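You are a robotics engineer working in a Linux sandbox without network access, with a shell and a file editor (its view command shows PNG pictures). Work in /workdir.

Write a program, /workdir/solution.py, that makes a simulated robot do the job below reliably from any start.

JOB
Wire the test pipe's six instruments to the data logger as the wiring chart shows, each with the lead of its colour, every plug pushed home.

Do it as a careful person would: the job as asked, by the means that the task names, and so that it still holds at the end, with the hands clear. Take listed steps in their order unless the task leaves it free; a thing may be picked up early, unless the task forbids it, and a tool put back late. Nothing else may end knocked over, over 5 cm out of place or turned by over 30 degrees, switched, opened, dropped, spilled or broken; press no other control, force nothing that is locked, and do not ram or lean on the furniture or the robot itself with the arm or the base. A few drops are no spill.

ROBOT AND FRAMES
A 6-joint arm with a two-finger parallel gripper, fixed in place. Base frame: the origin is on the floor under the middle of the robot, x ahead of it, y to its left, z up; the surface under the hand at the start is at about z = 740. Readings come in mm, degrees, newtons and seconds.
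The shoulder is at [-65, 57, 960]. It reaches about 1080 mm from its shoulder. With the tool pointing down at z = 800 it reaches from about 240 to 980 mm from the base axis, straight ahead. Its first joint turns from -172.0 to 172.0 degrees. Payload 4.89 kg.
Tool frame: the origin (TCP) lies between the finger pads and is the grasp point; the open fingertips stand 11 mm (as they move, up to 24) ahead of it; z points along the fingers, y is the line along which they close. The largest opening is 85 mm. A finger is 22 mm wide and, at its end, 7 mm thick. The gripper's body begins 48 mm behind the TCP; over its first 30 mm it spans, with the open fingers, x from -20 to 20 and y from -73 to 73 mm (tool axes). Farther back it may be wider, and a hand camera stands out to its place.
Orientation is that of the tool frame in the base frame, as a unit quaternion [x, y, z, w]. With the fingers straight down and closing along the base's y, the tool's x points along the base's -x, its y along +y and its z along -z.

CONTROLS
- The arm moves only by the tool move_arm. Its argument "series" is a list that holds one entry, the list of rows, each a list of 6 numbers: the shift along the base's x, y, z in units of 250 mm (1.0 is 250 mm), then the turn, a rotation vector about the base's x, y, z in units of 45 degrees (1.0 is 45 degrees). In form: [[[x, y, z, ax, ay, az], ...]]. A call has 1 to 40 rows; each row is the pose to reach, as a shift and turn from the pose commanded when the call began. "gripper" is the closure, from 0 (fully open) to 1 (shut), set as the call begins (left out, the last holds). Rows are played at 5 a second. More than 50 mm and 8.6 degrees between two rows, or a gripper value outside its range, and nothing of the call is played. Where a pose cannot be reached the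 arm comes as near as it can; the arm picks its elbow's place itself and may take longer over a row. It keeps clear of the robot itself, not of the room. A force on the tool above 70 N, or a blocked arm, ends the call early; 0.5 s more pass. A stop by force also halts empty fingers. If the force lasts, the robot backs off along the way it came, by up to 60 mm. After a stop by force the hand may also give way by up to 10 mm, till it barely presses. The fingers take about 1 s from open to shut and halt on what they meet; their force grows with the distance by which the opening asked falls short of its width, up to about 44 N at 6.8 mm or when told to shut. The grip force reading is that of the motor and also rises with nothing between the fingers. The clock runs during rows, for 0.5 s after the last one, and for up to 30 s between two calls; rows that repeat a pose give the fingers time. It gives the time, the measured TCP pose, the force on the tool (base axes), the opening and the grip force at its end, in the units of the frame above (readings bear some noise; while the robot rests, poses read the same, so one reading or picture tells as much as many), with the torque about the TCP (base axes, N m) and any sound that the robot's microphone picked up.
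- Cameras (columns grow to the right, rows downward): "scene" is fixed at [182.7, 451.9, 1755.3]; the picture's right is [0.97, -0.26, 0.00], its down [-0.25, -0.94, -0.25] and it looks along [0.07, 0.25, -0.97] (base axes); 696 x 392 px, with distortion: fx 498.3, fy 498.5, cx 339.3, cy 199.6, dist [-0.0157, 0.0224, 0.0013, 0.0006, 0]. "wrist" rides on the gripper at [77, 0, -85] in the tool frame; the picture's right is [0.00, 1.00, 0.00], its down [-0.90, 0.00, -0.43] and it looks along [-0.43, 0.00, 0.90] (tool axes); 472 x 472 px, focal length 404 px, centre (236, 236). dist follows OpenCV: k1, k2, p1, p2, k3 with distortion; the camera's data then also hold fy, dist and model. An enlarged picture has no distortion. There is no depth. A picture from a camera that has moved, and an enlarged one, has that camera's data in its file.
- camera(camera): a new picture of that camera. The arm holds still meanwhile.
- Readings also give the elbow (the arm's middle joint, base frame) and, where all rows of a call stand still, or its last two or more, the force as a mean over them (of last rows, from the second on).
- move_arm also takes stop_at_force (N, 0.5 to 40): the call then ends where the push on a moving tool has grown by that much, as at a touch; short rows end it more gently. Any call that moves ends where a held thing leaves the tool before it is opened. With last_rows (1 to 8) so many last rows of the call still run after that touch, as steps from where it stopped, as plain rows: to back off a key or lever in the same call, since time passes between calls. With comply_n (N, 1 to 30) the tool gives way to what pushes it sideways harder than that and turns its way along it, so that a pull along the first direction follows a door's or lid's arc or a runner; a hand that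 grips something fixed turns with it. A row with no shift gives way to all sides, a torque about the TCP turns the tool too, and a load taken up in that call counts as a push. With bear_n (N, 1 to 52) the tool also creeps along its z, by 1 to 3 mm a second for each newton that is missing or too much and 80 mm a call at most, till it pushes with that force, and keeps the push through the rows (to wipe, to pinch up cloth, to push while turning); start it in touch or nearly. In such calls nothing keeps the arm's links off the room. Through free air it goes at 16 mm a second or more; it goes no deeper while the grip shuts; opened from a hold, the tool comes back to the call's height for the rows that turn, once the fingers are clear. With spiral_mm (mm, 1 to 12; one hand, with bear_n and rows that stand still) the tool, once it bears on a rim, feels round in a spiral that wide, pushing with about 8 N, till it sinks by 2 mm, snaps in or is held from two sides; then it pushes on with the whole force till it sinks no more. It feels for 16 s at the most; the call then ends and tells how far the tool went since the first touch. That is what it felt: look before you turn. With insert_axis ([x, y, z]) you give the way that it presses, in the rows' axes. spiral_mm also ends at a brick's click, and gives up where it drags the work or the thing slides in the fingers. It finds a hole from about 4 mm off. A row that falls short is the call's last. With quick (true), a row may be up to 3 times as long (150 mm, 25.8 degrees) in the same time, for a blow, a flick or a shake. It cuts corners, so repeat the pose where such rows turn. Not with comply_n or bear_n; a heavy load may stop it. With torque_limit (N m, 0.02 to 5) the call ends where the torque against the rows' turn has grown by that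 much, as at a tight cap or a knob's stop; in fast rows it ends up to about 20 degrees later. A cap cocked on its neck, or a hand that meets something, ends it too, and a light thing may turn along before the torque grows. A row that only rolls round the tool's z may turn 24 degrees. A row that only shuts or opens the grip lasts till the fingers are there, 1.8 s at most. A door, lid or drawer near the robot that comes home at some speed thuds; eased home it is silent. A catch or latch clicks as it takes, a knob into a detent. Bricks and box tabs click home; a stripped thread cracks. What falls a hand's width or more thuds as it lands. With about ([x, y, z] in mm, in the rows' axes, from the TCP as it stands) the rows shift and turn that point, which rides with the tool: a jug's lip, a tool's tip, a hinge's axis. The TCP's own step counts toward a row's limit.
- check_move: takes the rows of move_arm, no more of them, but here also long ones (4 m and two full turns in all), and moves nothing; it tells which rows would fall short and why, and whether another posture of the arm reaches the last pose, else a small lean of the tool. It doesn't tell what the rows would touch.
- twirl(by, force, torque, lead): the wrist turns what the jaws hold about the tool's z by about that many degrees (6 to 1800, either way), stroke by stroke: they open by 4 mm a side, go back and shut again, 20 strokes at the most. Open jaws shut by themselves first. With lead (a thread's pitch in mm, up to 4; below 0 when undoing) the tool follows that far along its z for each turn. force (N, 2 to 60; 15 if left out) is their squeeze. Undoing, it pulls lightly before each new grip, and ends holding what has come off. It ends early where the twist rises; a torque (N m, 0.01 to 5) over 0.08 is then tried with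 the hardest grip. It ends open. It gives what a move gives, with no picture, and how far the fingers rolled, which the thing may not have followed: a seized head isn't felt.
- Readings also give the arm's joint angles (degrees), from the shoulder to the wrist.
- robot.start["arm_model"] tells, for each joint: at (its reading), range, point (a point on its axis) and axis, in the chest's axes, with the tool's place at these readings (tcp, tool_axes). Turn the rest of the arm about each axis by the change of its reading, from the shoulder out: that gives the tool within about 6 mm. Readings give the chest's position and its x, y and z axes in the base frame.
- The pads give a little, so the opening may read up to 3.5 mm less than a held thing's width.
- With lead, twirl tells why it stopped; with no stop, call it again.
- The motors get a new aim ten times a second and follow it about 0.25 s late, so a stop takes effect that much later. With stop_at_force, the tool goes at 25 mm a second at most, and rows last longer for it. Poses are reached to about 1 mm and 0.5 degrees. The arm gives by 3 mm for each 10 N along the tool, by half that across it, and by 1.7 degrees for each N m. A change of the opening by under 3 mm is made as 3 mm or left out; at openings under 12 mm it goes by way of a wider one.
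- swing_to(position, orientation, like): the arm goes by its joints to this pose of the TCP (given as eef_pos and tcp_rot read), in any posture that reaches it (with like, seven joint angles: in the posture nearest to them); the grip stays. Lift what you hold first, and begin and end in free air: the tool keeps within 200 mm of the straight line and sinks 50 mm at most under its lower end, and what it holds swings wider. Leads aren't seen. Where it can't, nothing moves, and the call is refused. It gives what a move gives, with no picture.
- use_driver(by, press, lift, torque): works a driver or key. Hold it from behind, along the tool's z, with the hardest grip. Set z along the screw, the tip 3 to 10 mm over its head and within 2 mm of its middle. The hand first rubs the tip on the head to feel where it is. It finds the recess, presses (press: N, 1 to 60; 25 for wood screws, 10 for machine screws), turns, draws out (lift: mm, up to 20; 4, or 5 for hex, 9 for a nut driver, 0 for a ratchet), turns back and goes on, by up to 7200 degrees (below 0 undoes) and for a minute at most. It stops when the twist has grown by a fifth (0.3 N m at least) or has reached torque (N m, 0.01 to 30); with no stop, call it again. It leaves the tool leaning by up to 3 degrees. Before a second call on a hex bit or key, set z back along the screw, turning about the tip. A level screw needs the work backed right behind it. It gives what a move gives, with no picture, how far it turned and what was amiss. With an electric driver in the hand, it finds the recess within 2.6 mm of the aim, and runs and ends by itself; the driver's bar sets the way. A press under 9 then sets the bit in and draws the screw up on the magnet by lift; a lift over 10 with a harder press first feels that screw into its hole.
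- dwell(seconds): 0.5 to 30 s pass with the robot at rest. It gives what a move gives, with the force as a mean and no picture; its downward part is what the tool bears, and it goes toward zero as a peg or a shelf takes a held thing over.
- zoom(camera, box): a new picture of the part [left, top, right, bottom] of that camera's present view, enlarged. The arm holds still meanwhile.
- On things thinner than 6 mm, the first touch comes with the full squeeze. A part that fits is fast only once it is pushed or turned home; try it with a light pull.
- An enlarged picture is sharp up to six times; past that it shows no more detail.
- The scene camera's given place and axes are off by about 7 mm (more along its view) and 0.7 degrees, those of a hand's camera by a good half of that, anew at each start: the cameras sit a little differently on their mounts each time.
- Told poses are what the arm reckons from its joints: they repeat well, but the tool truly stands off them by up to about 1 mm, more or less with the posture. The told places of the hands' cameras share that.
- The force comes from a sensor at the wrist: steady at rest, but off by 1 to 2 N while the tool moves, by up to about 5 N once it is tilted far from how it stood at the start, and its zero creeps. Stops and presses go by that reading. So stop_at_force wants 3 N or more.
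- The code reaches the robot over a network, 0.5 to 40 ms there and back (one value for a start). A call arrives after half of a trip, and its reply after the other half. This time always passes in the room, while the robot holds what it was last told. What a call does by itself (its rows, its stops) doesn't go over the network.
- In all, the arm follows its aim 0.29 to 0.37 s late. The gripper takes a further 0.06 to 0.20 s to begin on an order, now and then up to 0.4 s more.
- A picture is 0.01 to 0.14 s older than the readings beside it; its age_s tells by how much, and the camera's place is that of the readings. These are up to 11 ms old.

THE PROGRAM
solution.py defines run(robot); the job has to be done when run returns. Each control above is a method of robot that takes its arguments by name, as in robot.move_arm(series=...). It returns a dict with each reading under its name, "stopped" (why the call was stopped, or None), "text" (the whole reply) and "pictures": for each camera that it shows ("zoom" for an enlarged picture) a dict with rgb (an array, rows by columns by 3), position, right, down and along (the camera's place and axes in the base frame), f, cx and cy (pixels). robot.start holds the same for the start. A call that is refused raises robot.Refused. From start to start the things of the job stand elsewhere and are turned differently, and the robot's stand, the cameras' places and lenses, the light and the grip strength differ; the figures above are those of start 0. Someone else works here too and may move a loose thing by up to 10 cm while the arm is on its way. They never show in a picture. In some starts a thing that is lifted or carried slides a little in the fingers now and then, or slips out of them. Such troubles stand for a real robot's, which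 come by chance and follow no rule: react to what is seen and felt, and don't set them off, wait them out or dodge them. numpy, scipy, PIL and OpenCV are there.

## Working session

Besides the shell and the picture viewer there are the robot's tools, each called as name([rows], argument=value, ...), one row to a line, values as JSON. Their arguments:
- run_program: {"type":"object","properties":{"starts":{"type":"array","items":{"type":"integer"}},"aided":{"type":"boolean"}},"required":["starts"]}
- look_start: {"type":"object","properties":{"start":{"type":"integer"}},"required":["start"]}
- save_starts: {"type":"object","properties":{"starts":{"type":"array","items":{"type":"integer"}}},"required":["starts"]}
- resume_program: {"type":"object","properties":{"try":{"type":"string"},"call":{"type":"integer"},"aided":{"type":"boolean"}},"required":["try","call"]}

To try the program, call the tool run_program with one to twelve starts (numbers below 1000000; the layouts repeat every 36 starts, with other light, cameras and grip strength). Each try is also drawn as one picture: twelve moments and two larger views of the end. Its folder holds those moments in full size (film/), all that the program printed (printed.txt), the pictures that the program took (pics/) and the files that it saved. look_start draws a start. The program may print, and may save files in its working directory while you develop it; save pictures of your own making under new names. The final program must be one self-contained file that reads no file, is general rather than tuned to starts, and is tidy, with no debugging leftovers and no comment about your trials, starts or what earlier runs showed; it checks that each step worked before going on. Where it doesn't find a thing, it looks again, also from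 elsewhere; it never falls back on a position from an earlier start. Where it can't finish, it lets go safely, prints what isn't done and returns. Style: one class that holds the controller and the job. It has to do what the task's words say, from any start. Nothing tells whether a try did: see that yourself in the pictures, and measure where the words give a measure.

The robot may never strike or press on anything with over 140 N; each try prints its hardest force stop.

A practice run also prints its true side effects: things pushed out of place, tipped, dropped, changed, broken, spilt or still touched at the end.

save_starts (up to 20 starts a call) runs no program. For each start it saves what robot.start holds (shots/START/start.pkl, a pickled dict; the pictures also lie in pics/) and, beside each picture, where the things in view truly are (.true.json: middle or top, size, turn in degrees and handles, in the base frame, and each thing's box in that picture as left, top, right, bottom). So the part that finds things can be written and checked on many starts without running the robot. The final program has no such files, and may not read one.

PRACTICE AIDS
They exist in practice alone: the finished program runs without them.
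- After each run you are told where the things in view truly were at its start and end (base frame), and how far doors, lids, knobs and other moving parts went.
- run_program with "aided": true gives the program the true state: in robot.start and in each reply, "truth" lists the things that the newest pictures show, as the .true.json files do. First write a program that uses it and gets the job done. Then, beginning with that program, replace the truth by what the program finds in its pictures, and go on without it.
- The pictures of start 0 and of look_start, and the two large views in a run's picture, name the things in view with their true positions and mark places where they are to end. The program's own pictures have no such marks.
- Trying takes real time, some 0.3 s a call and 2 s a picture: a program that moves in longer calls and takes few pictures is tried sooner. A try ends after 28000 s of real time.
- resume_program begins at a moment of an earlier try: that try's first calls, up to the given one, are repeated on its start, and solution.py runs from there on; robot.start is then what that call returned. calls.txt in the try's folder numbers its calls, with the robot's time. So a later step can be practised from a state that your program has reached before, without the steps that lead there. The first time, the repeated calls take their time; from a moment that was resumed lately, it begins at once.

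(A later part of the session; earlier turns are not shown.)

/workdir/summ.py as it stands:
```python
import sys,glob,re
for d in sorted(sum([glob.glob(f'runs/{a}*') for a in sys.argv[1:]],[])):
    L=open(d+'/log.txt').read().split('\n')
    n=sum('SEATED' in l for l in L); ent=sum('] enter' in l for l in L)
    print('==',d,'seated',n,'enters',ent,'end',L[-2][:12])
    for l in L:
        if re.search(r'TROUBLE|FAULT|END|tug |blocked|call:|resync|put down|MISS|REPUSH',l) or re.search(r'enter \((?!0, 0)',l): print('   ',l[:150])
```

run_program(starts=[1,10,4,27,34,13,14,15,16,17,19,20])

```text
start 1: the program ran to its end; ended at 994 s after 618 calls; force stops 0; side effects: none; picture: runs/015_start1/film.png
truly, at the start (base frame, mm): red lead middle [85.0, 745.0, 743.0]; red plug middle [180.0, 802.0, 746.0], turned -76.0 degrees; red plug middle [196.0, 740.0, 746.0], turned -76.0 degrees; yellow lead middle [302.0, 554.0, 743.0]; yellow plug middle [361.0, 650.0, 746.0], turned -48.0 degrees; yellow plug middle [404.0, 602.0, 746.0], turned -48.0 degrees; blue lead middle [188.0, 658.0, 743.0]; blue plug middle [268.0, 737.0, 746.0], turned -62.0 degrees; blue plug middle [298.0, 681.0, 746.0], turned -62.0 degrees; green lead middle [498.0, 306.0, 743.0]; green plug middle [598.0, 359.0, 746.0], turned -79.0 degrees; green plug middle [610.0, 296.0, 746.0], turned -79.0 degrees; orange lead middle [351.0, 422.0, 743.0]; orange plug middle [388.0, 526.0, 746.0], turned -36.0 degrees; orange plug middle [440.0, 489.0, 746.0], turned -36.0 degrees; white lead middle [437.0, 388.0, 743.0]
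truly, at the end (base frame, mm): red lead middle [259.0, 704.0, 762.0]; red plug middle [262.0, 842.0, 789.0], turned -45.0 degrees; red plug middle [393.0, 690.0, 776.0], turned -45.0 degrees; yellow lead middle [292.0, 666.0, 764.0]; yellow plug middle [306.0, 801.0, 789.0], turned -45.0 degrees; yellow plug middle [423.0, 663.0, 776.0], turned -45.0 degrees; blue lead middle [344.0, 619.0, 764.0]; blue plug middle [348.0, 758.0, 789.0], turned -45.0 degrees; blue plug middle [479.0, 606.0, 776.0], turned -45.0 degrees; green lead middle [463.0, 500.0, 761.0]; green plug middle [451.0, 635.0, 776.0], turned -45.0 degrees; green plug middle [603.0, 504.0, 789.0], turned -45.0 degrees; orange lead middle [510.0, 448.0, 763.0]; orange plug middle [506.0, 577.0, 776.0], turned -45.0 degrees; orange plug middle [644.0, 460.0, 789.0], turned -45.0 degrees; white lead middle [547.0, 415.0, 763.0]
all six instruments are wired

start 10: the program ran to its end; ended at 951 s after 617 calls; force stops 0; side effects: none; picture: runs/015_start10/film.png
truly, at the start (base frame, mm): red lead middle [16.0, 769.0, 743.0]; red plug middle [59.0, 872.0, 746.0], turned -39.0 degrees; red plug middle [108.0, 831.0, 746.0], turned -39.0 degrees; yellow lead middle [227.0, 613.0, 743.0]; yellow plug middle [270.0, 717.0, 746.0], turned -39.0 degrees; yellow plug middle [320.0, 677.0, 746.0], turned -39.0 degrees; blue lead middle [129.0, 700.0, 743.0]; blue plug middle [175.0, 803.0, 746.0], turned -41.0 degrees; blue plug middle [223.0, 761.0, 746.0], turned -41.0 degrees; green lead middle [484.0, 348.0, 743.0]; green plug middle [548.0, 441.0, 746.0], turned -51.0 degrees; green plug middle [588.0, 391.0, 746.0], turned -51.0 degrees; orange lead middle [284.0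, 534.0, 743.0]; orange plug middle [339.0, 631.0, 746.0], turned -46.0 degrees; orange plug middle [383.0, 584.0, 746.0], turned -46.0 degrees; white lead middle [418.0, 414.0, 743.0]
truly, at the end (base frame, mm): red lead middle [189.0, 774.0, 762.0]; red plug middle [191.0, 913.0, 789.0], turned -45.0 degrees; red plug middle [322.0, 761.0, 776.0], turned -45.0 degrees; yellow lead middle [221.0, 737.0, 763.0]; yellow plug middle [235.0, 872.0, 789.0], turned -45.0 degrees; yellow plug middle [352.0, 734.0, 776.0], turned -45.0 degrees; blue lead middle [273.0, 690.0, 762.0]; blue plug middle [277.0, 829.0, 789.0], turned -45.0 degrees; blue plug middle [408.0, 677.0, 776.0], turned -45.0 degrees; green lead middle [392.0, 571.0, 762.0]; green plug middle [380.0, 705.0, 776.0], turned -45.0 degrees; green plug middle [532.0, 575.0, 789.0], turned -45.0 degrees; orange lead middle [440.0, 518.0, 764.0]; orange plug middle [435.0, 647.0, 776.0], turned -45.0 degrees; orange plug middle [573.0, 531.0, 789.0], turned -45.0 degrees; white lead middle [476.0, 486.0, 764.0]
all six instruments are wired

start 4: the program ran to its end; ended at 1055 s after 676 calls; force stops 0; side effects: none; picture: runs/015_start4/film.png
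truly, at the start (base frame, mm): red lead middle [152.0, 838.0, 743.0]; red plug middle [254.0, 882.0, 746.0], turned -83.0 degrees; red plug middle [262.0, 819.0, 746.0], turned -83.0 degrees; yellow lead middle [294.0, 654.0, 743.0]; yellow plug middle [351.0, 752.0, 746.0], turned -47.0 degrees; yellow plug middle [395.0, 705.0, 746.0], turned -47.0 degrees; blue lead middle [219.0, 643.0, 744.0]; blue plug middle [284.0, 735.0, 746.0], turned -52.0 degrees; blue plug middle [323.0, 684.0, 746.0], turned -52.0 degrees; green lead middle [659.0, 262.0, 743.0]; green plug middle [666.0, 374.0, 746.0], turned -20.0 degrees; green plug middle [726.0, 352.0, 746.0], turned -20.0 degrees; orange lead middle [393.0, 461.0, 743.0]; orange plug middle [417.0, 569.0, 746.0], turned -29.0 degrees; orange plug middle [473.0, 538.0, 746.0], turned -29.0 degrees; white lead middle [530.0, 394.0, 743.0]
truly, at the end (base frame, mm): red lead middle [295.0, 739.0, 762.0]; red plug middle [298.0, 877.0, 789.0], turned -45.0 degrees; red plug middle [428.0, 725.0, 776.0], turned -45.0 degrees; yellow lead middle [328.0, 701.0, 762.0]; yellow plug middle [342.0, 836.0, 789.0], turned -44.0 degrees; yellow plug middle [458.0, 699.0, 776.0], turned -45.0 degrees; blue lead middle [379.0, 654.0, 765.0]; blue plug middle [384.0, 794.0, 789.0], turned -45.0 degrees; blue plug middle [514.0, 642.0, 776.0], turned -45.0 degrees; green lead middle [529.0, 586.0, 769.0]; green plug middle [486.0, 670.0, 776.0], turned -45.0 degrees; green plug middle [638.0, 539.0, 789.0], turned -46.0 degrees; orange lead middle [546.0, 483.0, 763.0]; orange plug middle [541.0, 612.0, 776.0], turned -45.0 degrees; orange plug middle [679.0, 495.0, 789.0], turned -45.0 degrees; white lead middle [583.0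, 450.0, 762.0]
all six instruments are wired

start 27: the program ran to its end; ended at 1283 s after 861 calls; force stops 0; side effects: none; picture: runs/015_start27/film.png
truly, at the start (base frame, mm): red lead middle [425.0, 526.0, 743.0]; red plug middle [536.0, 518.0, 746.0], turned -111.0 degrees; red plug middle [513.0, 459.0, 746.0], turned -111.0 degrees; yellow lead middle [492.0, 224.0, 744.0]; yellow plug middle [604.0, 224.0, 746.0], turned -106.0 degrees; yellow plug middle [587.0, 162.0, 746.0], turned -107.0 degrees; blue lead middle [466.0, 293.0, 744.0]; blue plug middle [570.0, 342.0, 746.0], turned -78.0 degrees; blue plug middle [573.0, 282.0, 746.0], turned -79.0 degrees; green lead middle [570.0, -103.0, 744.0]; green plug middle [684.0, -98.0, 747.0], turned -105.0 degrees; green plug middle [667.0, -160.0, 746.0], turned -105.0 degrees; orange lead middle [581.0, 234.0, 744.0]; orange plug middle [687.0, 263.0, 746.0], turned -92.0 degrees; orange plug middle [687.0, 200.0, 746.0], turned -92.0 degrees; white lead middle [566.0, -58.0, 744.0]
truly, at the end (base frame, mm): red lead middle [631.0, 414.0, 763.0]; red plug middle [730.0, 510.0, 789.0], turned -90.0 degrees; red plug middle [716.0, 310.0, 776.0], turned -90.0 degrees; yellow lead middle [627.0, 364.0, 764.0]; yellow plug middle [733.0, 450.0, 789.0], turned -90.0 degrees; yellow plug middle [718.0, 270.0, 776.0], turned -90.0 degrees; blue lead middle [670.0, 283.0, 771.0]; blue plug middle [732.0, 390.0, 789.0], turned -90.0 degrees; blue plug middle [717.0, 190.0, 776.0], turned -90.0 degrees; green lead middle [631.0, 126.0, 761.0]; green plug middle [716.0, 230.0, 776.0], turned -90.0 degrees; green plug middle [732.0, 31.0, 789.0], turned -90.0 degrees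; orange lead middle [628.0, 56.0, 762.0]; orange plug middle [716.0, 150.0, 776.0], turned -89.0 degrees; orange plug middle [731.0, -30.0, 789.0], turned -91.0 degrees; white lead middle [682.0, -6.0, 781.0]
setback: the orange plug does not go into port 5
setback: the blue cord can't be taken near its middle
setback: the blue cord can't be taken near its middle
setback: the blue cord can't be taken near its middle
setback: the white cord can't be taken near its middle
setback: the white cord can't be taken near its middle
setback: the white cord can't be taken near its middle
setback: the white plug does not go into outlet temperature
setback: the white cord can't be taken anywhere
all six instruments are wired

start 34: the program ran to its end; ended at 1925 s after 1355 calls; force stops 0; side effects: none; picture: runs/015_start34/film.png
truly, at the start (base frame, mm): red lead middle [567.0, 382.0, 743.0]; red plug middle [641.0, 467.0, 746.0], turned -58.0 degrees; red plug middle [672.0, 410.0, 746.0], turned -56.0 degrees; yellow lead middle [560.0, 107.0, 743.0]; yellow plug middle [637.0, 185.0, 746.0], turned -56.0 degrees; yellow plug middle [673.0, 132.0, 746.0], turned -56.0 degrees; blue lead middle [498.0, 300.0, 743.0]; blue plug middle [617.0, 287.0, 746.0], turned -110.0 degrees; blue plug middle [581.0, 243.0, 746.0], turned -101.0 degrees; green lead middle [575.0, -257.0, 743.0]; green plug middle [680.0, -216.0, 746.0], turned -85.0 degrees; green plug middle [686.0, -280.0, 746.0], turned -85.0 degrees; orange lead middle [523.0, 19.0, 743.0]; orange plug middle [618.0, 83.0, 746.0], turned -71.0 degrees; orange plug middle [630.0, 25.0, 746.0], turned -69.0 degrees; white lead middle [550.0, 12.0, 747.0]
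truly, at the end (base frame, mm): red lead middle [631.0, 314.0, 762.0]; red plug middle [731.0, 410.0, 789.0], turned -90.0 degrees; red plug middle [716.0, 210.0, 776.0], turned -90.0 degrees; yellow lead middle [628.0, 268.0, 763.0]; yellow plug middle [733.0, 350.0, 788.0], turned -90.0 degrees; yellow plug middle [718.0, 170.0, 776.0], turned -90.0 degrees; blue lead middle [631.0, 195.0, 762.0]; blue plug middle [733.0, 290.0, 789.0], turned -90.0 degrees; blue plug middle [718.0, 90.0, 776.0], turned -90.0 degrees; green lead middle [647.0, 6.0, 766.0]; green plug middle [626.0, 41.0, 758.0], turned -23.0 degrees; green plug middle [732.0, -70.0, 789.0], turned -91.0 degrees; orange lead middle [629.0, -51.0, 760.0]; orange plug middle [715.0, 49.0, 776.0], turned -88.0 degrees; orange plug middle [731.0, -130.0, 789.0], turned -90.0 degrees; white lead middle [639.0, -72.0, 770.0]
setback: the fingers met something on the way down
setback: the green plug did not arrive (stopped in row 9: the force on the tool changed by as much as was asked; the commanded pose now lies on the row's line, as far along as the tool got)
setback: the green plug did not arrive (stopped in row 21: the force on the tool changed by as much as was asked; the commanded pose now lies on the row's line, as far along as the tool got)
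setback: the green plug is not where it was seen
setback: the fingers met something on the way down
setback: the green plug is not where it was seen
setback: the green plug is not where it was seen
setback: the fingers met something on the way down
setback: the green plug is not where it was seen
setback: the green plug is not where it was seen
setback: the fingers met something on the way down
setback: the green plug is not where it was seen
setback: the green plug is not where it was seen
setback: the fingers met something on the way down
setback: the green plug is not where it was seen
setback: the green plug is not where it was seen
setback: the fingers met something on the way down
setback: the green plug is not where it was seen
setback: the green plug is not where it was seen
setback: the fingers met something on the way down
setback: the green plug is not where it was seen
setback: the green plug is not where it was seen
setback: the fingers met something on the way down
setback: the fingers met something on the way down
setback: the fingers did not shut on what they were meant to
setback: the green cord can't be taken anywhere
setback: the fingers met something on the way down
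setback: the fingers met something on the way down
setback: the fingers met something on the way down
setback: the fingers met something on the way down
setback: the fingers met something on the way down
setback: the fingers met something on the way down
setback: the fingers met something on the way down
setback: the fingers met something on the way down
setback: the fingers met something on the way down
setback: the fingers met something on the way down
setback: the fingers met something on the way down
setback: the fingers met something on the way down
setback: the fingers met something on the way down
setback: the green plug is not where it was seen
setback: the fingers met something on the way down
setback: the fingers met something on the way down
not wired: port 3

start 13: the program ran to its end; ended at 1003 s after 637 calls; force stops 0; side effects: none; picture: runs/015_start13/film.png
truly, at the start (base frame, mm): red lead middle [51.0, 671.0, 743.0]; red plug middle [105.0, 768.0, 746.0], turned -46.0 degrees; red plug middle [149.0, 722.0, 746.0], turned -46.0 degrees; yellow lead middle [295.0, 576.0, 743.0]; yellow plug middle [332.0, 683.0, 746.0], turned -36.0 degrees; yellow plug middle [384.0, 646.0, 746.0], turned -36.0 degrees; blue lead middle [149.0, 591.0, 743.0]; blue plug middle [209.0, 686.0, 746.0], turned -49.0 degrees; blue plug middle [251.0, 638.0, 746.0], turned -49.0 degrees; green lead middle [508.0, 357.0, 743.0]; green plug middle [585.0, 440.0, 746.0], turned -59.0 degrees; green plug middle [618.0, 385.0, 746.0], turned -59.0 degrees; orange lead middle [343.0, 456.0, 744.0]; orange plug middle [368.0, 563.0, 746.0], turned -28.0 degrees; orange plug middle [424.0, 533.0, 747.0], turned -33.0 degrees; white lead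 middle [390.0, 447.0, 743.0]
truly, at the end (base frame, mm): red lead middle [224.0, 739.0, 762.0]; red plug middle [227.0, 877.0, 789.0], turned -45.0 degrees; red plug middle [358.0, 725.0, 776.0], turned -45.0 degrees; yellow lead middle [257.0, 701.0, 764.0]; yellow plug middle [271.0, 836.0, 789.0], turned -45.0 degrees; yellow plug middle [388.0, 699.0, 776.0], turned -45.0 degrees; blue lead middle [309.0, 654.0, 763.0]; blue plug middle [313.0, 794.0, 789.0], turned -45.0 degrees; blue plug middle [444.0, 642.0, 776.0], turned -45.0 degrees; green lead middle [428.0, 535.0, 762.0]; green plug middle [415.0, 670.0, 776.0], turned -45.0 degrees; green plug middle [567.0, 539.0, 789.0], turned -45.0 degrees; orange lead middle [475.0, 483.0, 764.0]; orange plug middle [471.0, 612.0, 776.0], turned -45.0 degrees; orange plug middle [609.0, 495.0, 789.0], turned -45.0 degrees; white lead middle [512.0, 451.0, 762.0]
all six instruments are wired

start 14: the program ran to its end; ended at 988 s after 636 calls; force stops 0; side effects: none; picture: runs/015_start14/film.png
truly, at the start (base frame, mm): red lead middle [25.0, 856.0, 743.0]; red plug middle [107.0, 931.0, 746.0], turned -64.0 degrees; red plug middle [134.0, 873.0, 746.0], turned -64.0 degrees; yellow lead middle [190.0, 656.0, 743.0]; yellow plug middle [275.0, 731.0, 746.0], turned -65.0 degrees; yellow plug middle [302.0, 673.0, 746.0], turned -65.0 degrees; blue lead middle [85.0, 697.0, 743.0]; blue plug middle [173.0, 767.0, 746.0], turned -68.0 degrees; blue plug middle [197.0, 708.0, 746.0], turned -68.0 degrees; green lead middle [494.0, 392.0, 743.0]; green plug middle [591.0, 450.0, 746.0], turned -76.0 degrees; green plug middle [607.0, 388.0, 746.0], turned -76.0 degrees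; orange lead middle [305.0, 519.0, 743.0]; orange plug middle [380.0, 601.0, 746.0], turned -59.0 degrees; orange plug middle [413.0, 546.0, 746.0], turned -59.0 degrees; white lead middle [371.0, 419.0, 743.0]
truly, at the end (base frame, mm): red lead middle [189.0, 774.0, 762.0]; red plug middle [191.0, 913.0, 789.0], turned -45.0 degrees; red plug middle [322.0, 761.0, 776.0], turned -45.0 degrees; yellow lead middle [222.0, 736.0, 764.0]; yellow plug middle [235.0, 872.0, 789.0], turned -45.0 degrees; yellow plug middle [352.0, 734.0, 776.0], turned -45.0 degrees; blue lead middle [273.0, 690.0, 762.0]; blue plug middle [277.0, 829.0, 789.0], turned -45.0 degrees; blue plug middle [408.0, 677.0, 776.0], turned -45.0 degrees; green lead middle [392.0, 571.0, 762.0]; green plug middle [380.0, 705.0, 776.0], turned -45.0 degrees; green plug middle [532.0, 575.0, 789.0], turned -45.0 degrees; orange lead middle [440.0, 518.0, 764.0]; orange plug middle [435.0, 647.0, 776.0], turned -45.0 degrees; orange plug middle [573.0, 531.0, 789.0], turned -45.0 degrees; white lead middle [477.0, 486.0, 763.0]
all six instruments are wired

start 15: the program ran to its end; ended at 1989 s after 1312 calls; force stops 0; side effects: none; picture: runs/015_start15/film.png
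truly, at the start (base frame, mm): red lead middle [577.0, 566.0, 743.0]; red plug middle [678.0, 611.0, 746.0], turned -83.0 degrees; red plug middle [686.0, 548.0, 746.0], turned -83.0 degrees; yellow lead middle [566.0, 255.0, 743.0]; yellow plug middle [643.0, 336.0, 746.0], turned -57.0 degrees; yellow plug middle [678.0, 283.0, 746.0], turned -57.0 degrees; blue lead middle [527.0, 452.0, 743.0]; blue plug middle [640.0, 460.0, 746.0], turned -103.0 degrees; blue plug middle [626.0, 398.0, 746.0], turned -103.0 degrees; green lead middle [573.0, -137.0, 743.0]; green plug middle [659.0, -64.0, 746.0], turned -67.0 degrees; green plug middle [685.0, -123.0, 746.0], turned -67.0 degrees; orange lead middle [520.0, 134.0, 743.0]; orange plug middle [587.0, 222.0, 746.0], turned -54.0 degrees; orange plug middle [625.0, 171.0, 746.0], turned -54.0 degrees; white lead middle [598.0, 27.0, 743.0]
truly, at the end (base frame, mm): red lead middle [630.0, 464.0, 765.0]; red plug middle [731.0, 560.0, 789.0], turned -90.0 degrees; red plug middle [716.0, 360.0, 776.0], turned -90.0 degrees; yellow lead middle [628.0, 417.0, 762.0]; yellow plug middle [733.0, 500.0, 789.0], turned -90.0 degrees; yellow plug middle [718.0, 320.0, 776.0], turned -90.0 degrees; blue lead middle [632.0, 354.0, 764.0]; blue plug middle [732.0, 440.0, 789.0], turned -90.0 degrees; blue plug middle [717.0, 241.0, 776.0], turned -92.0 degrees; green lead middle [714.0, 177.0, 788.0]; green plug middle [717.0, 281.0, 775.0], turned -90.0 degrees; green plug middle [733.0, 80.0, 789.0], turned 90.0 degrees; orange lead middle [628.0, 106.0, 762.0]; orange plug middle [716.0, 200.0, 776.0], turned -90.0 degrees; orange plug middle [731.0, 20.0, 789.0], turned -90.0 degrees; white lead middle [631.0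, 67.0, 768.0]
setback: the fingers did not shut on what they were meant to
setback: the fingers did not shut on what they were meant to
setback: the fingers met something on the way down
setback: the fingers met something on the way down
setback: the fingers met something on the way down
setback: the fingers met something on the way down
setback: the fingers met something on the way down
setback: the fingers did not shut on what they were meant to
setback: the fingers did not shut on what they were meant to
setback: the fingers did not shut on what they were meant to
setback: the fingers did not shut on what they were meant to
setback: the fingers did not shut on what they were meant to
setback: the fingers did not shut on what they were meant to
setback: the fingers did not shut on what they were meant to
setback: the fingers did not shut on what they were meant to
setback: the fingers did not shut on what they were meant to
setback: the green plug is not where it was seen
setback: test meter has lost its plug
all six instruments are wired

start 16: the program ran to its end; ended at 973 s after 622 calls; force stops 0; side effects: none; picture: runs/015_start16/film.png
truly, at the start (base frame, mm): red lead middle [140.0, 740.0, 743.0]; red plug middle [120.0, 849.0, 746.0], turned -6.0 degrees; red plug middle [184.0, 842.0, 746.0], turned -6.0 degrees; yellow lead middle [286.0, 541.0, 744.0]; yellow plug middle [299.0, 657.0, 746.0], turned -19.0 degrees; yellow plug middle [353.0, 627.0, 746.0], turned -19.0 degrees; blue lead middle [230.0, 660.0, 743.0]; blue plug middle [253.0, 770.0, 746.0], turned -29.0 degrees; blue plug middle [310.0, 740.0, 746.0], turned -29.0 degrees; green lead middle [509.0, 317.0, 743.0]; green plug middle [602.0, 381.0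, 746.0], turned -72.0 degrees; green plug middle [622.0, 320.0, 746.0], turned -72.0 degrees; orange lead middle [323.0, 511.0, 764.0]; orange plug middle [409.0, 562.0, 750.0], turned -149.0 degrees; orange plug middle [435.0, 503.0, 746.0], turned 105.0 degrees; white lead middle [418.0, 385.0, 743.0]
truly, at the end (base frame, mm): red lead middle [224.0, 739.0, 763.0]; red plug middle [227.0, 877.0, 789.0], turned -45.0 degrees; red plug middle [357.0, 725.0, 776.0], turned -45.0 degrees; yellow lead middle [257.0, 700.0, 763.0]; yellow plug middle [271.0, 836.0, 789.0], turned -44.0 degrees; yellow plug middle [387.0, 698.0, 776.0], turned -45.0 degrees; blue lead middle [308.0, 655.0, 763.0]; blue plug middle [313.0, 794.0, 789.0], turned -45.0 degrees; blue plug middle [444.0, 642.0, 776.0], turned -45.0 degrees; green lead middle [450.0, 616.0, 795.0]; green plug middle [416.0, 670.0, 776.0], turned 135.0 degrees; green plug middle [567.0, 539.0, 790.0], turned -45.0 degrees; orange lead middle [475.0, 483.0, 764.0]; orange plug middle [471.0, 612.0, 776.0], turned -45.0 degrees; orange plug middle [608.0, 495.0, 790.0], turned -45.0 degrees; white lead middle [511.0, 450.0, 766.0]
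all six instruments are wired

start 17: the program ran to its end; ended at 1140 s after 741 calls; force stops 0; side effects: none; picture: runs/015_start17/film.png
truly, at the start (base frame, mm): red lead middle [48.0, 749.0, 743.0]; red plug middle [145.0, 804.0, 746.0], turned -77.0 degrees; red plug middle [158.0, 742.0, 746.0], turned -77.0 degrees; yellow lead middle [275.0, 587.0, 743.0]; yellow plug middle [338.0, 680.0, 746.0], turned -49.0 degrees; yellow plug middle [379.0, 632.0, 746.0], turned -49.0 degrees; blue lead middle [215.0, 528.0, 744.0]; blue plug middle [246.0, 638.0, 746.0], turned -30.0 degrees; blue plug middle [292.0, 605.0, 747.0], turned -28.0 degrees; green lead middle [634.0, 317.0, 743.0]; green plug middle [628.0, 429.0, 746.0], turned -13.0 degrees; green plug middle [690.0, 415.0, 746.0], turned -13.0 degrees; orange lead middle [327.0, 475.0, 743.0]; orange plug middle [403.0, 556.0, 746.0], turned -60.0 degrees; orange plug middle [435.0, 501.0, 746.0], turned -60.0 degrees; white lead middle [460.0, 346.0, 743.0]
truly, at the end (base frame, mm): red lead middle [224.0, 739.0, 761.0]; red plug middle [227.0, 877.0, 789.0], turned -45.0 degrees; red plug middle [357.0, 725.0, 775.0], turned -45.0 degrees; yellow lead middle [255.0, 705.0, 763.0]; yellow plug middle [271.0, 836.0, 789.0], turned -44.0 degrees; yellow plug middle [387.0, 699.0, 776.0], turned -45.0 degrees; blue lead middle [308.0, 654.0, 764.0]; blue plug middle [313.0, 794.0, 789.0], turned -45.0 degrees; blue plug middle [444.0, 642.0, 776.0], turned -45.0 degrees; green lead middle [459.0, 613.0, 777.0]; green plug middle [415.0, 670.0, 776.0], turned 135.0 degrees; green plug middle [568.0, 539.0, 789.0], turned -45.0 degrees; orange lead middle [476.0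, 483.0, 763.0]; orange plug middle [471.0, 612.0, 776.0], turned -45.0 degrees; orange plug middle [609.0, 495.0, 789.0], turned -45.0 degrees; white lead middle [511.0, 449.0, 765.0]
setback: the yellow cord can't be taken near its middle
setback: the yellow cord can't be taken near its middle
setback: the yellow cord can't be taken near its middle
setback: the fingers met something on the way down
all six instruments are wired

start 19: the program ran to its end; ended at 2326 s after 1533 calls; force stops 0; side effects: none; picture: runs/015_start19/film.png
truly, at the start (base frame, mm): red lead middle [54.0, 789.0, 743.0]; red plug middle [97.0, 892.0, 746.0], turned -40.0 degrees; red plug middle [147.0, 851.0, 746.0], turned -40.0 degrees; yellow lead middle [210.0, 661.0, 744.0]; yellow plug middle [307.0, 723.0, 746.0], turned -72.0 degrees; yellow plug middle [320.0, 659.0, 746.0], turned -73.0 degrees; blue lead middle [163.0, 679.0, 744.0]; blue plug middle [196.0, 787.0, 746.0], turned -34.0 degrees; blue plug middle [248.0, 752.0, 747.0], turned -36.0 degrees; green lead middle [560.0, 298.0, 743.0]; green plug middle [561.0, 411.0, 746.0], turned -17.0 degrees; green plug middle [623.0, 392.0, 746.0], turned -17.0 degrees; orange lead middle [392.0, 485.0, 744.0]; orange plug middle [382.0, 592.0, 746.0], turned -11.0 degrees; orange plug middle [445.0, 586.0, 747.0], turned -16.0 degrees; white lead middle [430.0, 489.0, 743.0]
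truly, at the end (base frame, mm): red lead middle [188.0, 775.0, 763.0]; red plug middle [191.0, 913.0, 789.0], turned -45.0 degrees; red plug middle [322.0, 761.0, 776.0], turned -45.0 degrees; yellow lead middle [221.0, 738.0, 762.0]; yellow plug middle [235.0, 872.0, 789.0], turned -45.0 degrees; yellow plug middle [352.0, 734.0, 776.0], turned -45.0 degrees; blue lead middle [318.0, 715.0, 780.0]; blue plug middle [277.0, 829.0, 789.0], turned -45.0 degrees; blue plug middle [408.0, 677.0, 777.0], turned -45.0 degrees; green lead middle [417.0, 624.0, 771.0]; green plug middle [380.0, 705.0, 777.0], turned -45.0 degrees; green plug middle [532.0, 575.0, 789.0], turned -46.0 degrees; orange lead middle [440.0, 519.0, 763.0]; orange plug middle [435.0, 647.0, 776.0], turned -45.0 degrees; orange plug middle [573.0, 531.0, 789.0], turned -45.0 degrees; white lead middle [477.0, 485.0, 762.0]
setback: the fingers did not shut on what they were meant to
setback: the fingers did not shut on what they were meant to
setback: the fingers did not shut on what they were meant to
setback: the fingers did not shut on what they were meant to
setback: the fingers did not shut on what they were meant to
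setback: the fingers did not shut on what they were meant to
setback: the fingers met something on the way down
setback: the fingers did not shut on what they were meant to
setback: the fingers met something on the way down
setback: the fingers met something on the way down
setback: the fingers met something on the way down
setback: the fingers did not shut on what they were meant to
setback: the fingers did not shut on what they were meant to
setback: the fingers did not shut on what they were meant to
setback: the fingers did not shut on what they were meant to
setback: the fingers met something on the way down
setback: the fingers met something on the way down
setback: the fingers met something on the way down
setback: the fingers did not shut on what they were meant to
setback: the fingers did not shut on what they were meant to
setback: the fingers did not shut on what they were meant to
setback: the fingers did not shut on what they were meant to
setback: the fingers met something on the way down
setback: the fingers met something on the way down
setback: the fingers met something on the way down
setback: the fingers met something on the way down
setback: the fingers met something on the way down
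setback: the fingers met something on the way down
setback: the fingers met something on the way down
setback: the fingers met something on the way down
all six instruments are wired

start 20: the program ran to its end; ended at 1225 s after 776 calls; force stops 0; side effects: none; picture: runs/015_start20/film.png
truly, at the start (base frame, mm): red lead middle [74.0, 821.0, 743.0]; red plug middle [111.0, 925.0, 746.0], turned -36.0 degrees; red plug middle [163.0, 887.0, 746.0], turned -36.0 degrees; yellow lead middle [183.0, 601.0, 744.0]; yellow plug middle [217.0, 710.0, 746.0], turned -31.0 degrees; yellow plug middle [265.0, 675.0, 747.0], turned -29.0 degrees; blue lead middle [64.0, 751.0, 744.0]; blue plug middle [155.0, 817.0, 747.0], turned -72.0 degrees; blue plug middle [177.0, 756.0, 746.0], turned -70.0 degrees; green lead middle [490.0, 359.0, 743.0]; green plug middle [502.0, 471.0, 746.0], turned -22.0 degrees; green plug middle [561.0, 447.0, 746.0], turned -22.0 degrees; orange lead middle [254.0, 581.0, 744.0]; orange plug middle [340.0, 650.0, 746.0], turned -67.0 degrees; orange plug middle [364.0, 592.0, 746.0], turned -68.0 degrees; white lead middle [325.0, 488.0, 743.0]
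truly, at the end (base frame, mm): red lead middle [153.0, 810.0, 763.0]; red plug middle [156.0, 948.0, 789.0], turned -45.0 degrees; red plug middle [287.0, 796.0, 776.0], turned -45.0 degrees; yellow lead middle [186.0, 771.0, 764.0]; yellow plug middle [200.0, 907.0, 789.0], turned -45.0 degrees; yellow plug middle [317.0, 769.0, 776.0], turned -45.0 degrees; blue lead middle [237.0, 724.0, 762.0]; blue plug middle [241.0, 863.0, 789.0], turned -44.0 degrees; blue plug middle [372.0, 711.0, 776.0], turned -45.0 degrees; green lead middle [384.0, 654.0, 773.0]; green plug middle [345.0, 741.0, 776.0], turned -45.0 degrees; green plug middle [497.0, 610.0, 789.0], turned -45.0 degrees; orange lead middle [404.0, 554.0, 763.0]; orange plug middle [400.0, 683.0, 776.0], turned -45.0 degrees; orange plug middle [538.0, 566.0, 789.0], turned -46.0 degrees; white lead middle [442.0, 521.0, 762.0]
setback: the fingers did not shut on what they were meant to
setback: the fingers did not shut on what they were meant to
setback: the fingers met something on the way down
setback: the fingers met something on the way down
setback: the fingers met something on the way down
all six instruments are wired
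```

```bash
cd /workdir && python summ.py 015_ | grep -v "TROUBLE the fingers" | cut -c1-130 | head -150
```

```text
== runs/015_start1 seated 12 enters 12 end [994 v129] E
    [96 v17]   call: stopped in row 17: the force on the tool changed b None [-1.   0.7  1.3]
    [251 v33]   call: stopped in row 17: the force on the tool changed b None [-1.3  0.3  0.9]
    [994 v129] END []
== runs/015_start10 seated 12 enters 12 end [951 v129] E
    [93 v17]   call: stopped in row 17: the force on the tool changed b None [ 0.1 -0.3  1. ]
    [166 v25]   call: stopped in row 17: the force on the tool changed b None [-0.2 -0.2  1.2]
    [204 v29]   call: stopped in row 17: the force on the tool changed b None [-0.2 -0.1  0.6]
    [240 v33]   call: stopped in row 17: the force on the tool changed b None [-0.1  0.   0.9]
    [951 v129] END []
== runs/015_start13 seated 12 enters 12 end [1003 v136] 
    [57 v13]   call: stopped in row 17: the force on the tool changed b None [ 0.2 -0.5  0.9]
    [91 v17]   call: stopped in row 17: the force on the tool changed b None [-0.2 -0.1  0.9]
    [126 v21]   call: stopped in row 17: the force on the tool changed b None [-0.2 -0.1  0.5]
    [161 v25]   call: stopped in row 17: the force on the tool changed b None [-0.8  0.8  0.6]
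    [198 v29]   call: stopped in row 17: the force on the tool changed b None [-0.5  0.   0.9]
    [236 v33]   call: stopped in row 17: the force on the tool changed b None [-0.6 -0.3  0.7]
    [331 v45] blocked inf
    [331 v45] tug red 0.28 6 [-229. -200.    6.] -86 0 [-48.  -4.   0.]
    [340 v46]   call: stopped in row 17: the force on the tool changed b None [-0.3 -0.1  1.4]
    [1003 v136] END []
== runs/015_start14 seated 12 enters 13 end [988 v138] E
    [74 v17]   call: stopped in row 17: the force on the tool changed b None [-0.4 -0.7  0.8]
    [124 v25]   call: stopped in row 17: the force on the tool changed b None [ 0.3 -0.9  1.2]
    [277 v41]   call: stopped in row 17: the force on the tool changed b None [0.7 0.1 1.3]
    [565 v76] enter (0, 2) 5.9 [0.1 3.1] [ 0.6 -4.   2.6]
    [988 v138] END []
== runs/015_start15 seated 13 enters 13 end [1989 v302] 
    [52 v13]   call: stopped in row 17: the force on the tool changed b None [-0.4  0.1  0.7]
    [124 v21]   call: stopped in row 17: the force on the tool changed b None [ 0.5 -0.8  0.6]
    [161 v25]   call: stopped in row 17: the force on the tool changed b None [ 0.5 -0.1  0.7]
    [237 v33]   call: stopped in row 17: the force on the tool changed b None [-0.4 -0.2  0.6]
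    [933 v123] tug green 3.34 6 [ 266. -130.    6.] -79 60 [-33. -97.   0.]
    [945 v124]   call: stopped in row 17: the force on the tool changed b None [ 0.7 -0.9  2.8]
    [968 v129] blocked 0.8155040941759945
    [968 v129] tug green 2.34 6 [ 267. -129.    6.] -74 60 [-24. -99.   0.]
    [976 v130]   call: stopped in row 17: the force on the tool changed b None [ 1.7 -1.   2.7]
    [997 v135] blocked 0.8150000000000001
    [997 v135] tug green 2.66 6 [ 267. -129.    6.] -75 60 [-26. -99.   0.]
    [1005 v136]   call: stopped in row 17: the force on the tool changed b None [ 0.2 -1.5  2.3]
    [1018 v139] tug green 2.99 6 [ 267. -129.    6.] -77 60 [-30. -97.   0.]
    [1030 v140]   call: stopped in row 17: the force on the tool changed b None [ 1.  -1.7  1.9]
    [1051 v145] blocked 0.8150000000000001
    [1051 v145] tug green 3.16 6 [ 269. -128.    6.] -72 40 [-55. -86.   0.]
    [1059 v146]   call: stopped in row 17: the force on the tool changed b None [ 1.2 -1.2  2.8]
    [1082 v151] blocked 0.8150000000000001
    [1082 v151] tug green 3.54 6 [ 269. -128.    6.] -73 60 [-23. -99.   0.]
    [1090 v152]   call: stopped in row 17: the force on the tool changed b None [ 0.7 -0.6  0.5]
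    [1111 v156] tug green 0.44 8 [ 222. -209.    6.] 71 0 [-45.  16.   0.]
    [1123 v157]   call: stopped in row 17: the force on the tool changed b None [ 0.4 -0.7  0.6]
    [1180 v168] blocked 0.8150000000000001
    [1180 v168] tug green 0.38 6 [ 190. -194.    7.] 71 20 [-48.  -1.   0.]
    [1214 v173] tug green 0.93 6 [ 149. -184.    6.] 54 40 [-72.  -5.   0.]
    [1318 v188] tug green 0.63 6 [  89. -170.    6.] 19 0 [-16.  45.   0.]
    [1390 v200] blocked 0.8188481712341309
    [1390 v200] tug green 0.71 6 [  74. -125.    9.] 26 60 [-48.   3.   0.]
    [1404 v201]   call: stopped in row 17: the force on the tool changed b None [ 0.4 -0.8  0.7]
    [1423 v205] tug green 4.88 6 [ 51. -94.   6.] -4 60 [-40.  27.   0.]
    [1517 v220] tug green 1.81 21 [ 109. -165.    3.] 35 0 [ 41. -59.   0.]
    [1623 v235] tug green 2.48 27 [ 118. -176.    2.] 55 20 [ 46. -12.   0.]
    [1634 v236]   call: stopped in row 17: the force on the tool changed b None [ 0.6 -0.6  0.6]
    [1701 v247] TROUBLE the green plug is not where it was seen
    [1716 v250] tug green 2.46 31 [ 168. -185.    2.] -70 0 [45. 16.  0.]
    [1727 v251]   call: stopped in row 17: the force on the tool changed b None [-0.5 -0.5  1.4]
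    [1800 v259]   call: None pop [-0.6  0.1 -0.6]
    [1814 v265] REPUSH port 3
    [1834 v265]   call: stopped in row 1: the held thing left the tool; th None [-2.1  0.5  0.6]
    [1849 v270] TROUBLE test meter has lost its plug
    [1989 v302] END []
== runs/015_start16 seated 12 enters 12 end [973 v127] E
    [54 v13]   call: stopped in row 17: the force on the tool changed b None [ 0.4 -1.   1.6]
    [89 v17]   call: stopped in row 17: the force on the tool changed b None [-0.2  0.   0.9]
    [165 v25]   call: stopped in row 17: the force on the tool changed b None [-0.3 -0.6  0.9]
    [205 v29]   call: stopped in row 17: the force on the tool changed b None [-0.7  0.1  0.4]
    [222 v29]   call: None thud [-0.2 -1.5  0. ]
    [916 v119] REPUSH port 3
    [944 v124] REPUSH test meter
    [973 v127] END []
== runs/015_start17 seated 12 enters 12 end [1140 v163] 
    [57 v13]   call: stopped in row 17: the force on the tool changed b None [0.8 0.4 1. ]
    [94 v17]   call: stopped in row 17: the force on the tool changed b None [ 0.1 -0.1  0.9]
    [133 v21]   call: stopped in row 17: the force on the tool changed b None [-0.1 -0.2  0.7]
    [168 v25]   call: stopped in row 17: the force on the tool changed b None [ 0.1 -0.1  0.6]
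    [206 v29]   call: stopped in row 17: the force on the tool changed b None [-0.1 -0.2  0.7]
    [235 v32] TROUBLE the yellow cord can't be taken near its middle
    [246 v35] TROUBLE the yellow cord can't be taken near its middle
    [258 v38] TROUBLE the yellow cord can't be taken near its middle
    [335 v50] blocked inf
    [335 v50] tug orange 0.31 6 [ 128. -210.    6.] -79 0 [-47.  -9.   0.]
    [344 v51]   call: stopped in row 17: the force on the tool changed b None [ 0.  -0.1  0.1]
    [824 v113] blocked 1.0894842863082885
    [824 v113] tug yellow 0.57 8 [-107.  -95.    7.] -12 20 [ 11. -71.   0.]
    [832 v114]   call: stopped in row 17: the force on the tool changed b None [ 0.8 -0.6  3.2]
    [854 v119] blocked 2.1333293437957765
    [854 v119] tug yellow 0.6 13 [-112. -125.    6.] -4 0 [  -6. -102.    0.]
    [886 v124] tug yellow 0.29 6 [-123. -158.    6.] 7 0 [  6. -48.   0.]
    [979 v137]   call: stopped in row 17: the force on the tool changed b None [ 0.4 -0.7  0.7]
    [1140 v163] END []
== runs/015_start19 seated 12 enters 12 end [2326 v346] 
    [95 v17]   call: stopped in row 17: the force on the tool changed b None [-0.2 -0.2  1.2]
    [134 v21]   call: stopped in row 17: the force on the tool changed b None [ 0.1 -0.4  0.7]
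    [176 v25]   call: stopped in row 17: the force on the tool changed b None [-0.4 -0.3  0.8]
    [217 v29]   call: stopped in row 17: the force on the tool changed b None [-0.3 -0.3  0.8]
    [255 v33]   call: stopped in row 17: the force on the tool changed b None [-0.2 -0.1  0.8]
    [735 v95] tug green 0.88 12 [ 220. -148.    5.] -79 40 [-64. -80.   0.]
    [747 v96]   call: stopped in row 17: the force on the tool changed b None [ 0.3 -0.4  0.7]
    [750 v96]   call: stopped in row 8: the force on the tool changed by None [3.3 0.2 0.6]
    [828 v110] tug green 3.1 12 [ 210. -153.    5.] -82 40 [-68. -76.   0.]
    [841 v111]   call: stopped in row 17: the force on the tool changed b None [-0.1 -0.5  0.9]
    [844 v111]   call: stopped in row 7: the force on the tool changed by None [3.5 0.2 0.9]
    [955 v129] blocked 3.050648584365845
    [955 v129] tug yellow 0.55 7 [-127. -130.    6.] 11 40 [ 56. -46.   0.]
    [1189 v160] tug green 3.01 6 [ 241. -154.    6.] -86 60 [-45. -92.   0.]
    [1200 v161]   call: stopped in row 17: the force on the tool changed b None [ 0.1 -1.   1.4]
    [1223 v166] blocked 0.8150000000000001
    [1223 v166] tug green 2.61 12 [ 206. -156.    5.] -83 60 [-40. -94.   0.]
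    [1231 v167]   call: stopped in row 17: the force on the tool changed b None [ 0.  -1.2  0.8]
    [1234 v167]   call: stopped in row 7: the force on the tool changed by None [3.3 1.7 0.9]
    [1283 v176] tug green 2.6 6 [ 239. -158.    6.] 87 60 [-55. -86.   0.]
    [1293 v177]   call: stopped in row 17: the force on the tool changed b None [ 0.1 -1.2  2.7]
    [1316 v182] blocked 0.875
    [1316 v182] tug green 2.83 6 [ 240. -159.    8.] -89 60 [-35. -63.   0.]
    [1325 v183]   call: stopped in row 17: the force on the tool changed b None [-0.1 -0.8  2.6]
    [1346 v188] blocked 1.215
    [1346 v188] tug green 3.12 6 [ 240. -158.    6.] 89 60 [-53. -87.   0.]
    [1359 v189]   call: stopped in row 17: the force on the tool changed b None [ 0.1 -0.8  1.8]
    [1374 v192] tug green 3.79 12 [ 203. -159.    5.] -85 60 [-43. -92.   0.]
    [1384 v193]   call: stopped in row 17: the force on the tool changed b None [-0.1 -1.1  1.3]
    [1388 v193]   call: stopped in row 7: the force on the tool changed by None [3.1 1.3 0.8]
    [1467 v207] tug green 2.89 11 [ 206. -157.    5.] 85 60 [-59. -84.   0.]
    [1478 v208]   call: stopped in row 17: the force on the tool changed b None [ 0.4 -1.3  1.4]
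    [1482 v208]   call: stopped in row 7: the force on the tool changed by None [ 4.3 -0.2  1.1]
    [1561 v222] tug green 3.12 7 [ 225. -158.    6.] 81 40 [-62. -37.   0.]
    [1572 v223]   call: stopped in row 17: the force on the tool changed b None [ 0.  -1.4  2.4]
    [1596 v228] blocked 1.2757565106498079
    [1596 v228] tug green 3.03 10 [ 208. -155.    5.] 84 60 [-60. -82.   0.]
    [1609 v229]   call: stopped in row 17: the force on the tool changed b None [ 0.2 -0.8  1.2]
    [1612 v229]   call: stopped in row 7: the force on the tool changed by None [4.  0.  1.4]
    [1637 v235] blocked 0.8453033622924705
    [1637 v235] tug green 3.13 6 [ 227. -159.    6.] 80 60 [-47. -55.   0.]
    [1650 v236]   call: stopped in row 17: the force on the tool changed b None [-0.1 -1.4  3.6]
    [1665 v239] tug green 3.69 6 [ 225. -159.    6.] 76 60 [-71. -73.   0.]
    [1676 v240]   call: stopped in row 17: the force on the tool changed b None [-0.2 -1.4  3.3]
    [1699 v245] blocked 0.8450220866895689
    [1699 v245] tug green 3.21 9 [ 209. -155.    6.] 79 60 [-66. -77.   0.]
    [1716 v246]   call: stopped in row 6: the force on the tool changed by None [ 4.7 -0.3  1.4]
    [1764 v255] tug green 3.95 8 [ 209. -155.    6.] 78 60 [-68. -76.   0.]
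    [1775 v256]   call: stopped in row 17: the force on the tool changed b None [ 0.9 -1.1  0.6]
    [1778 v256]   call: stopped in row 7: the force on the tool changed by None [ 4.5 -0.5  1.2]
    [1835 v267] blocked 0.8150000000000001
```

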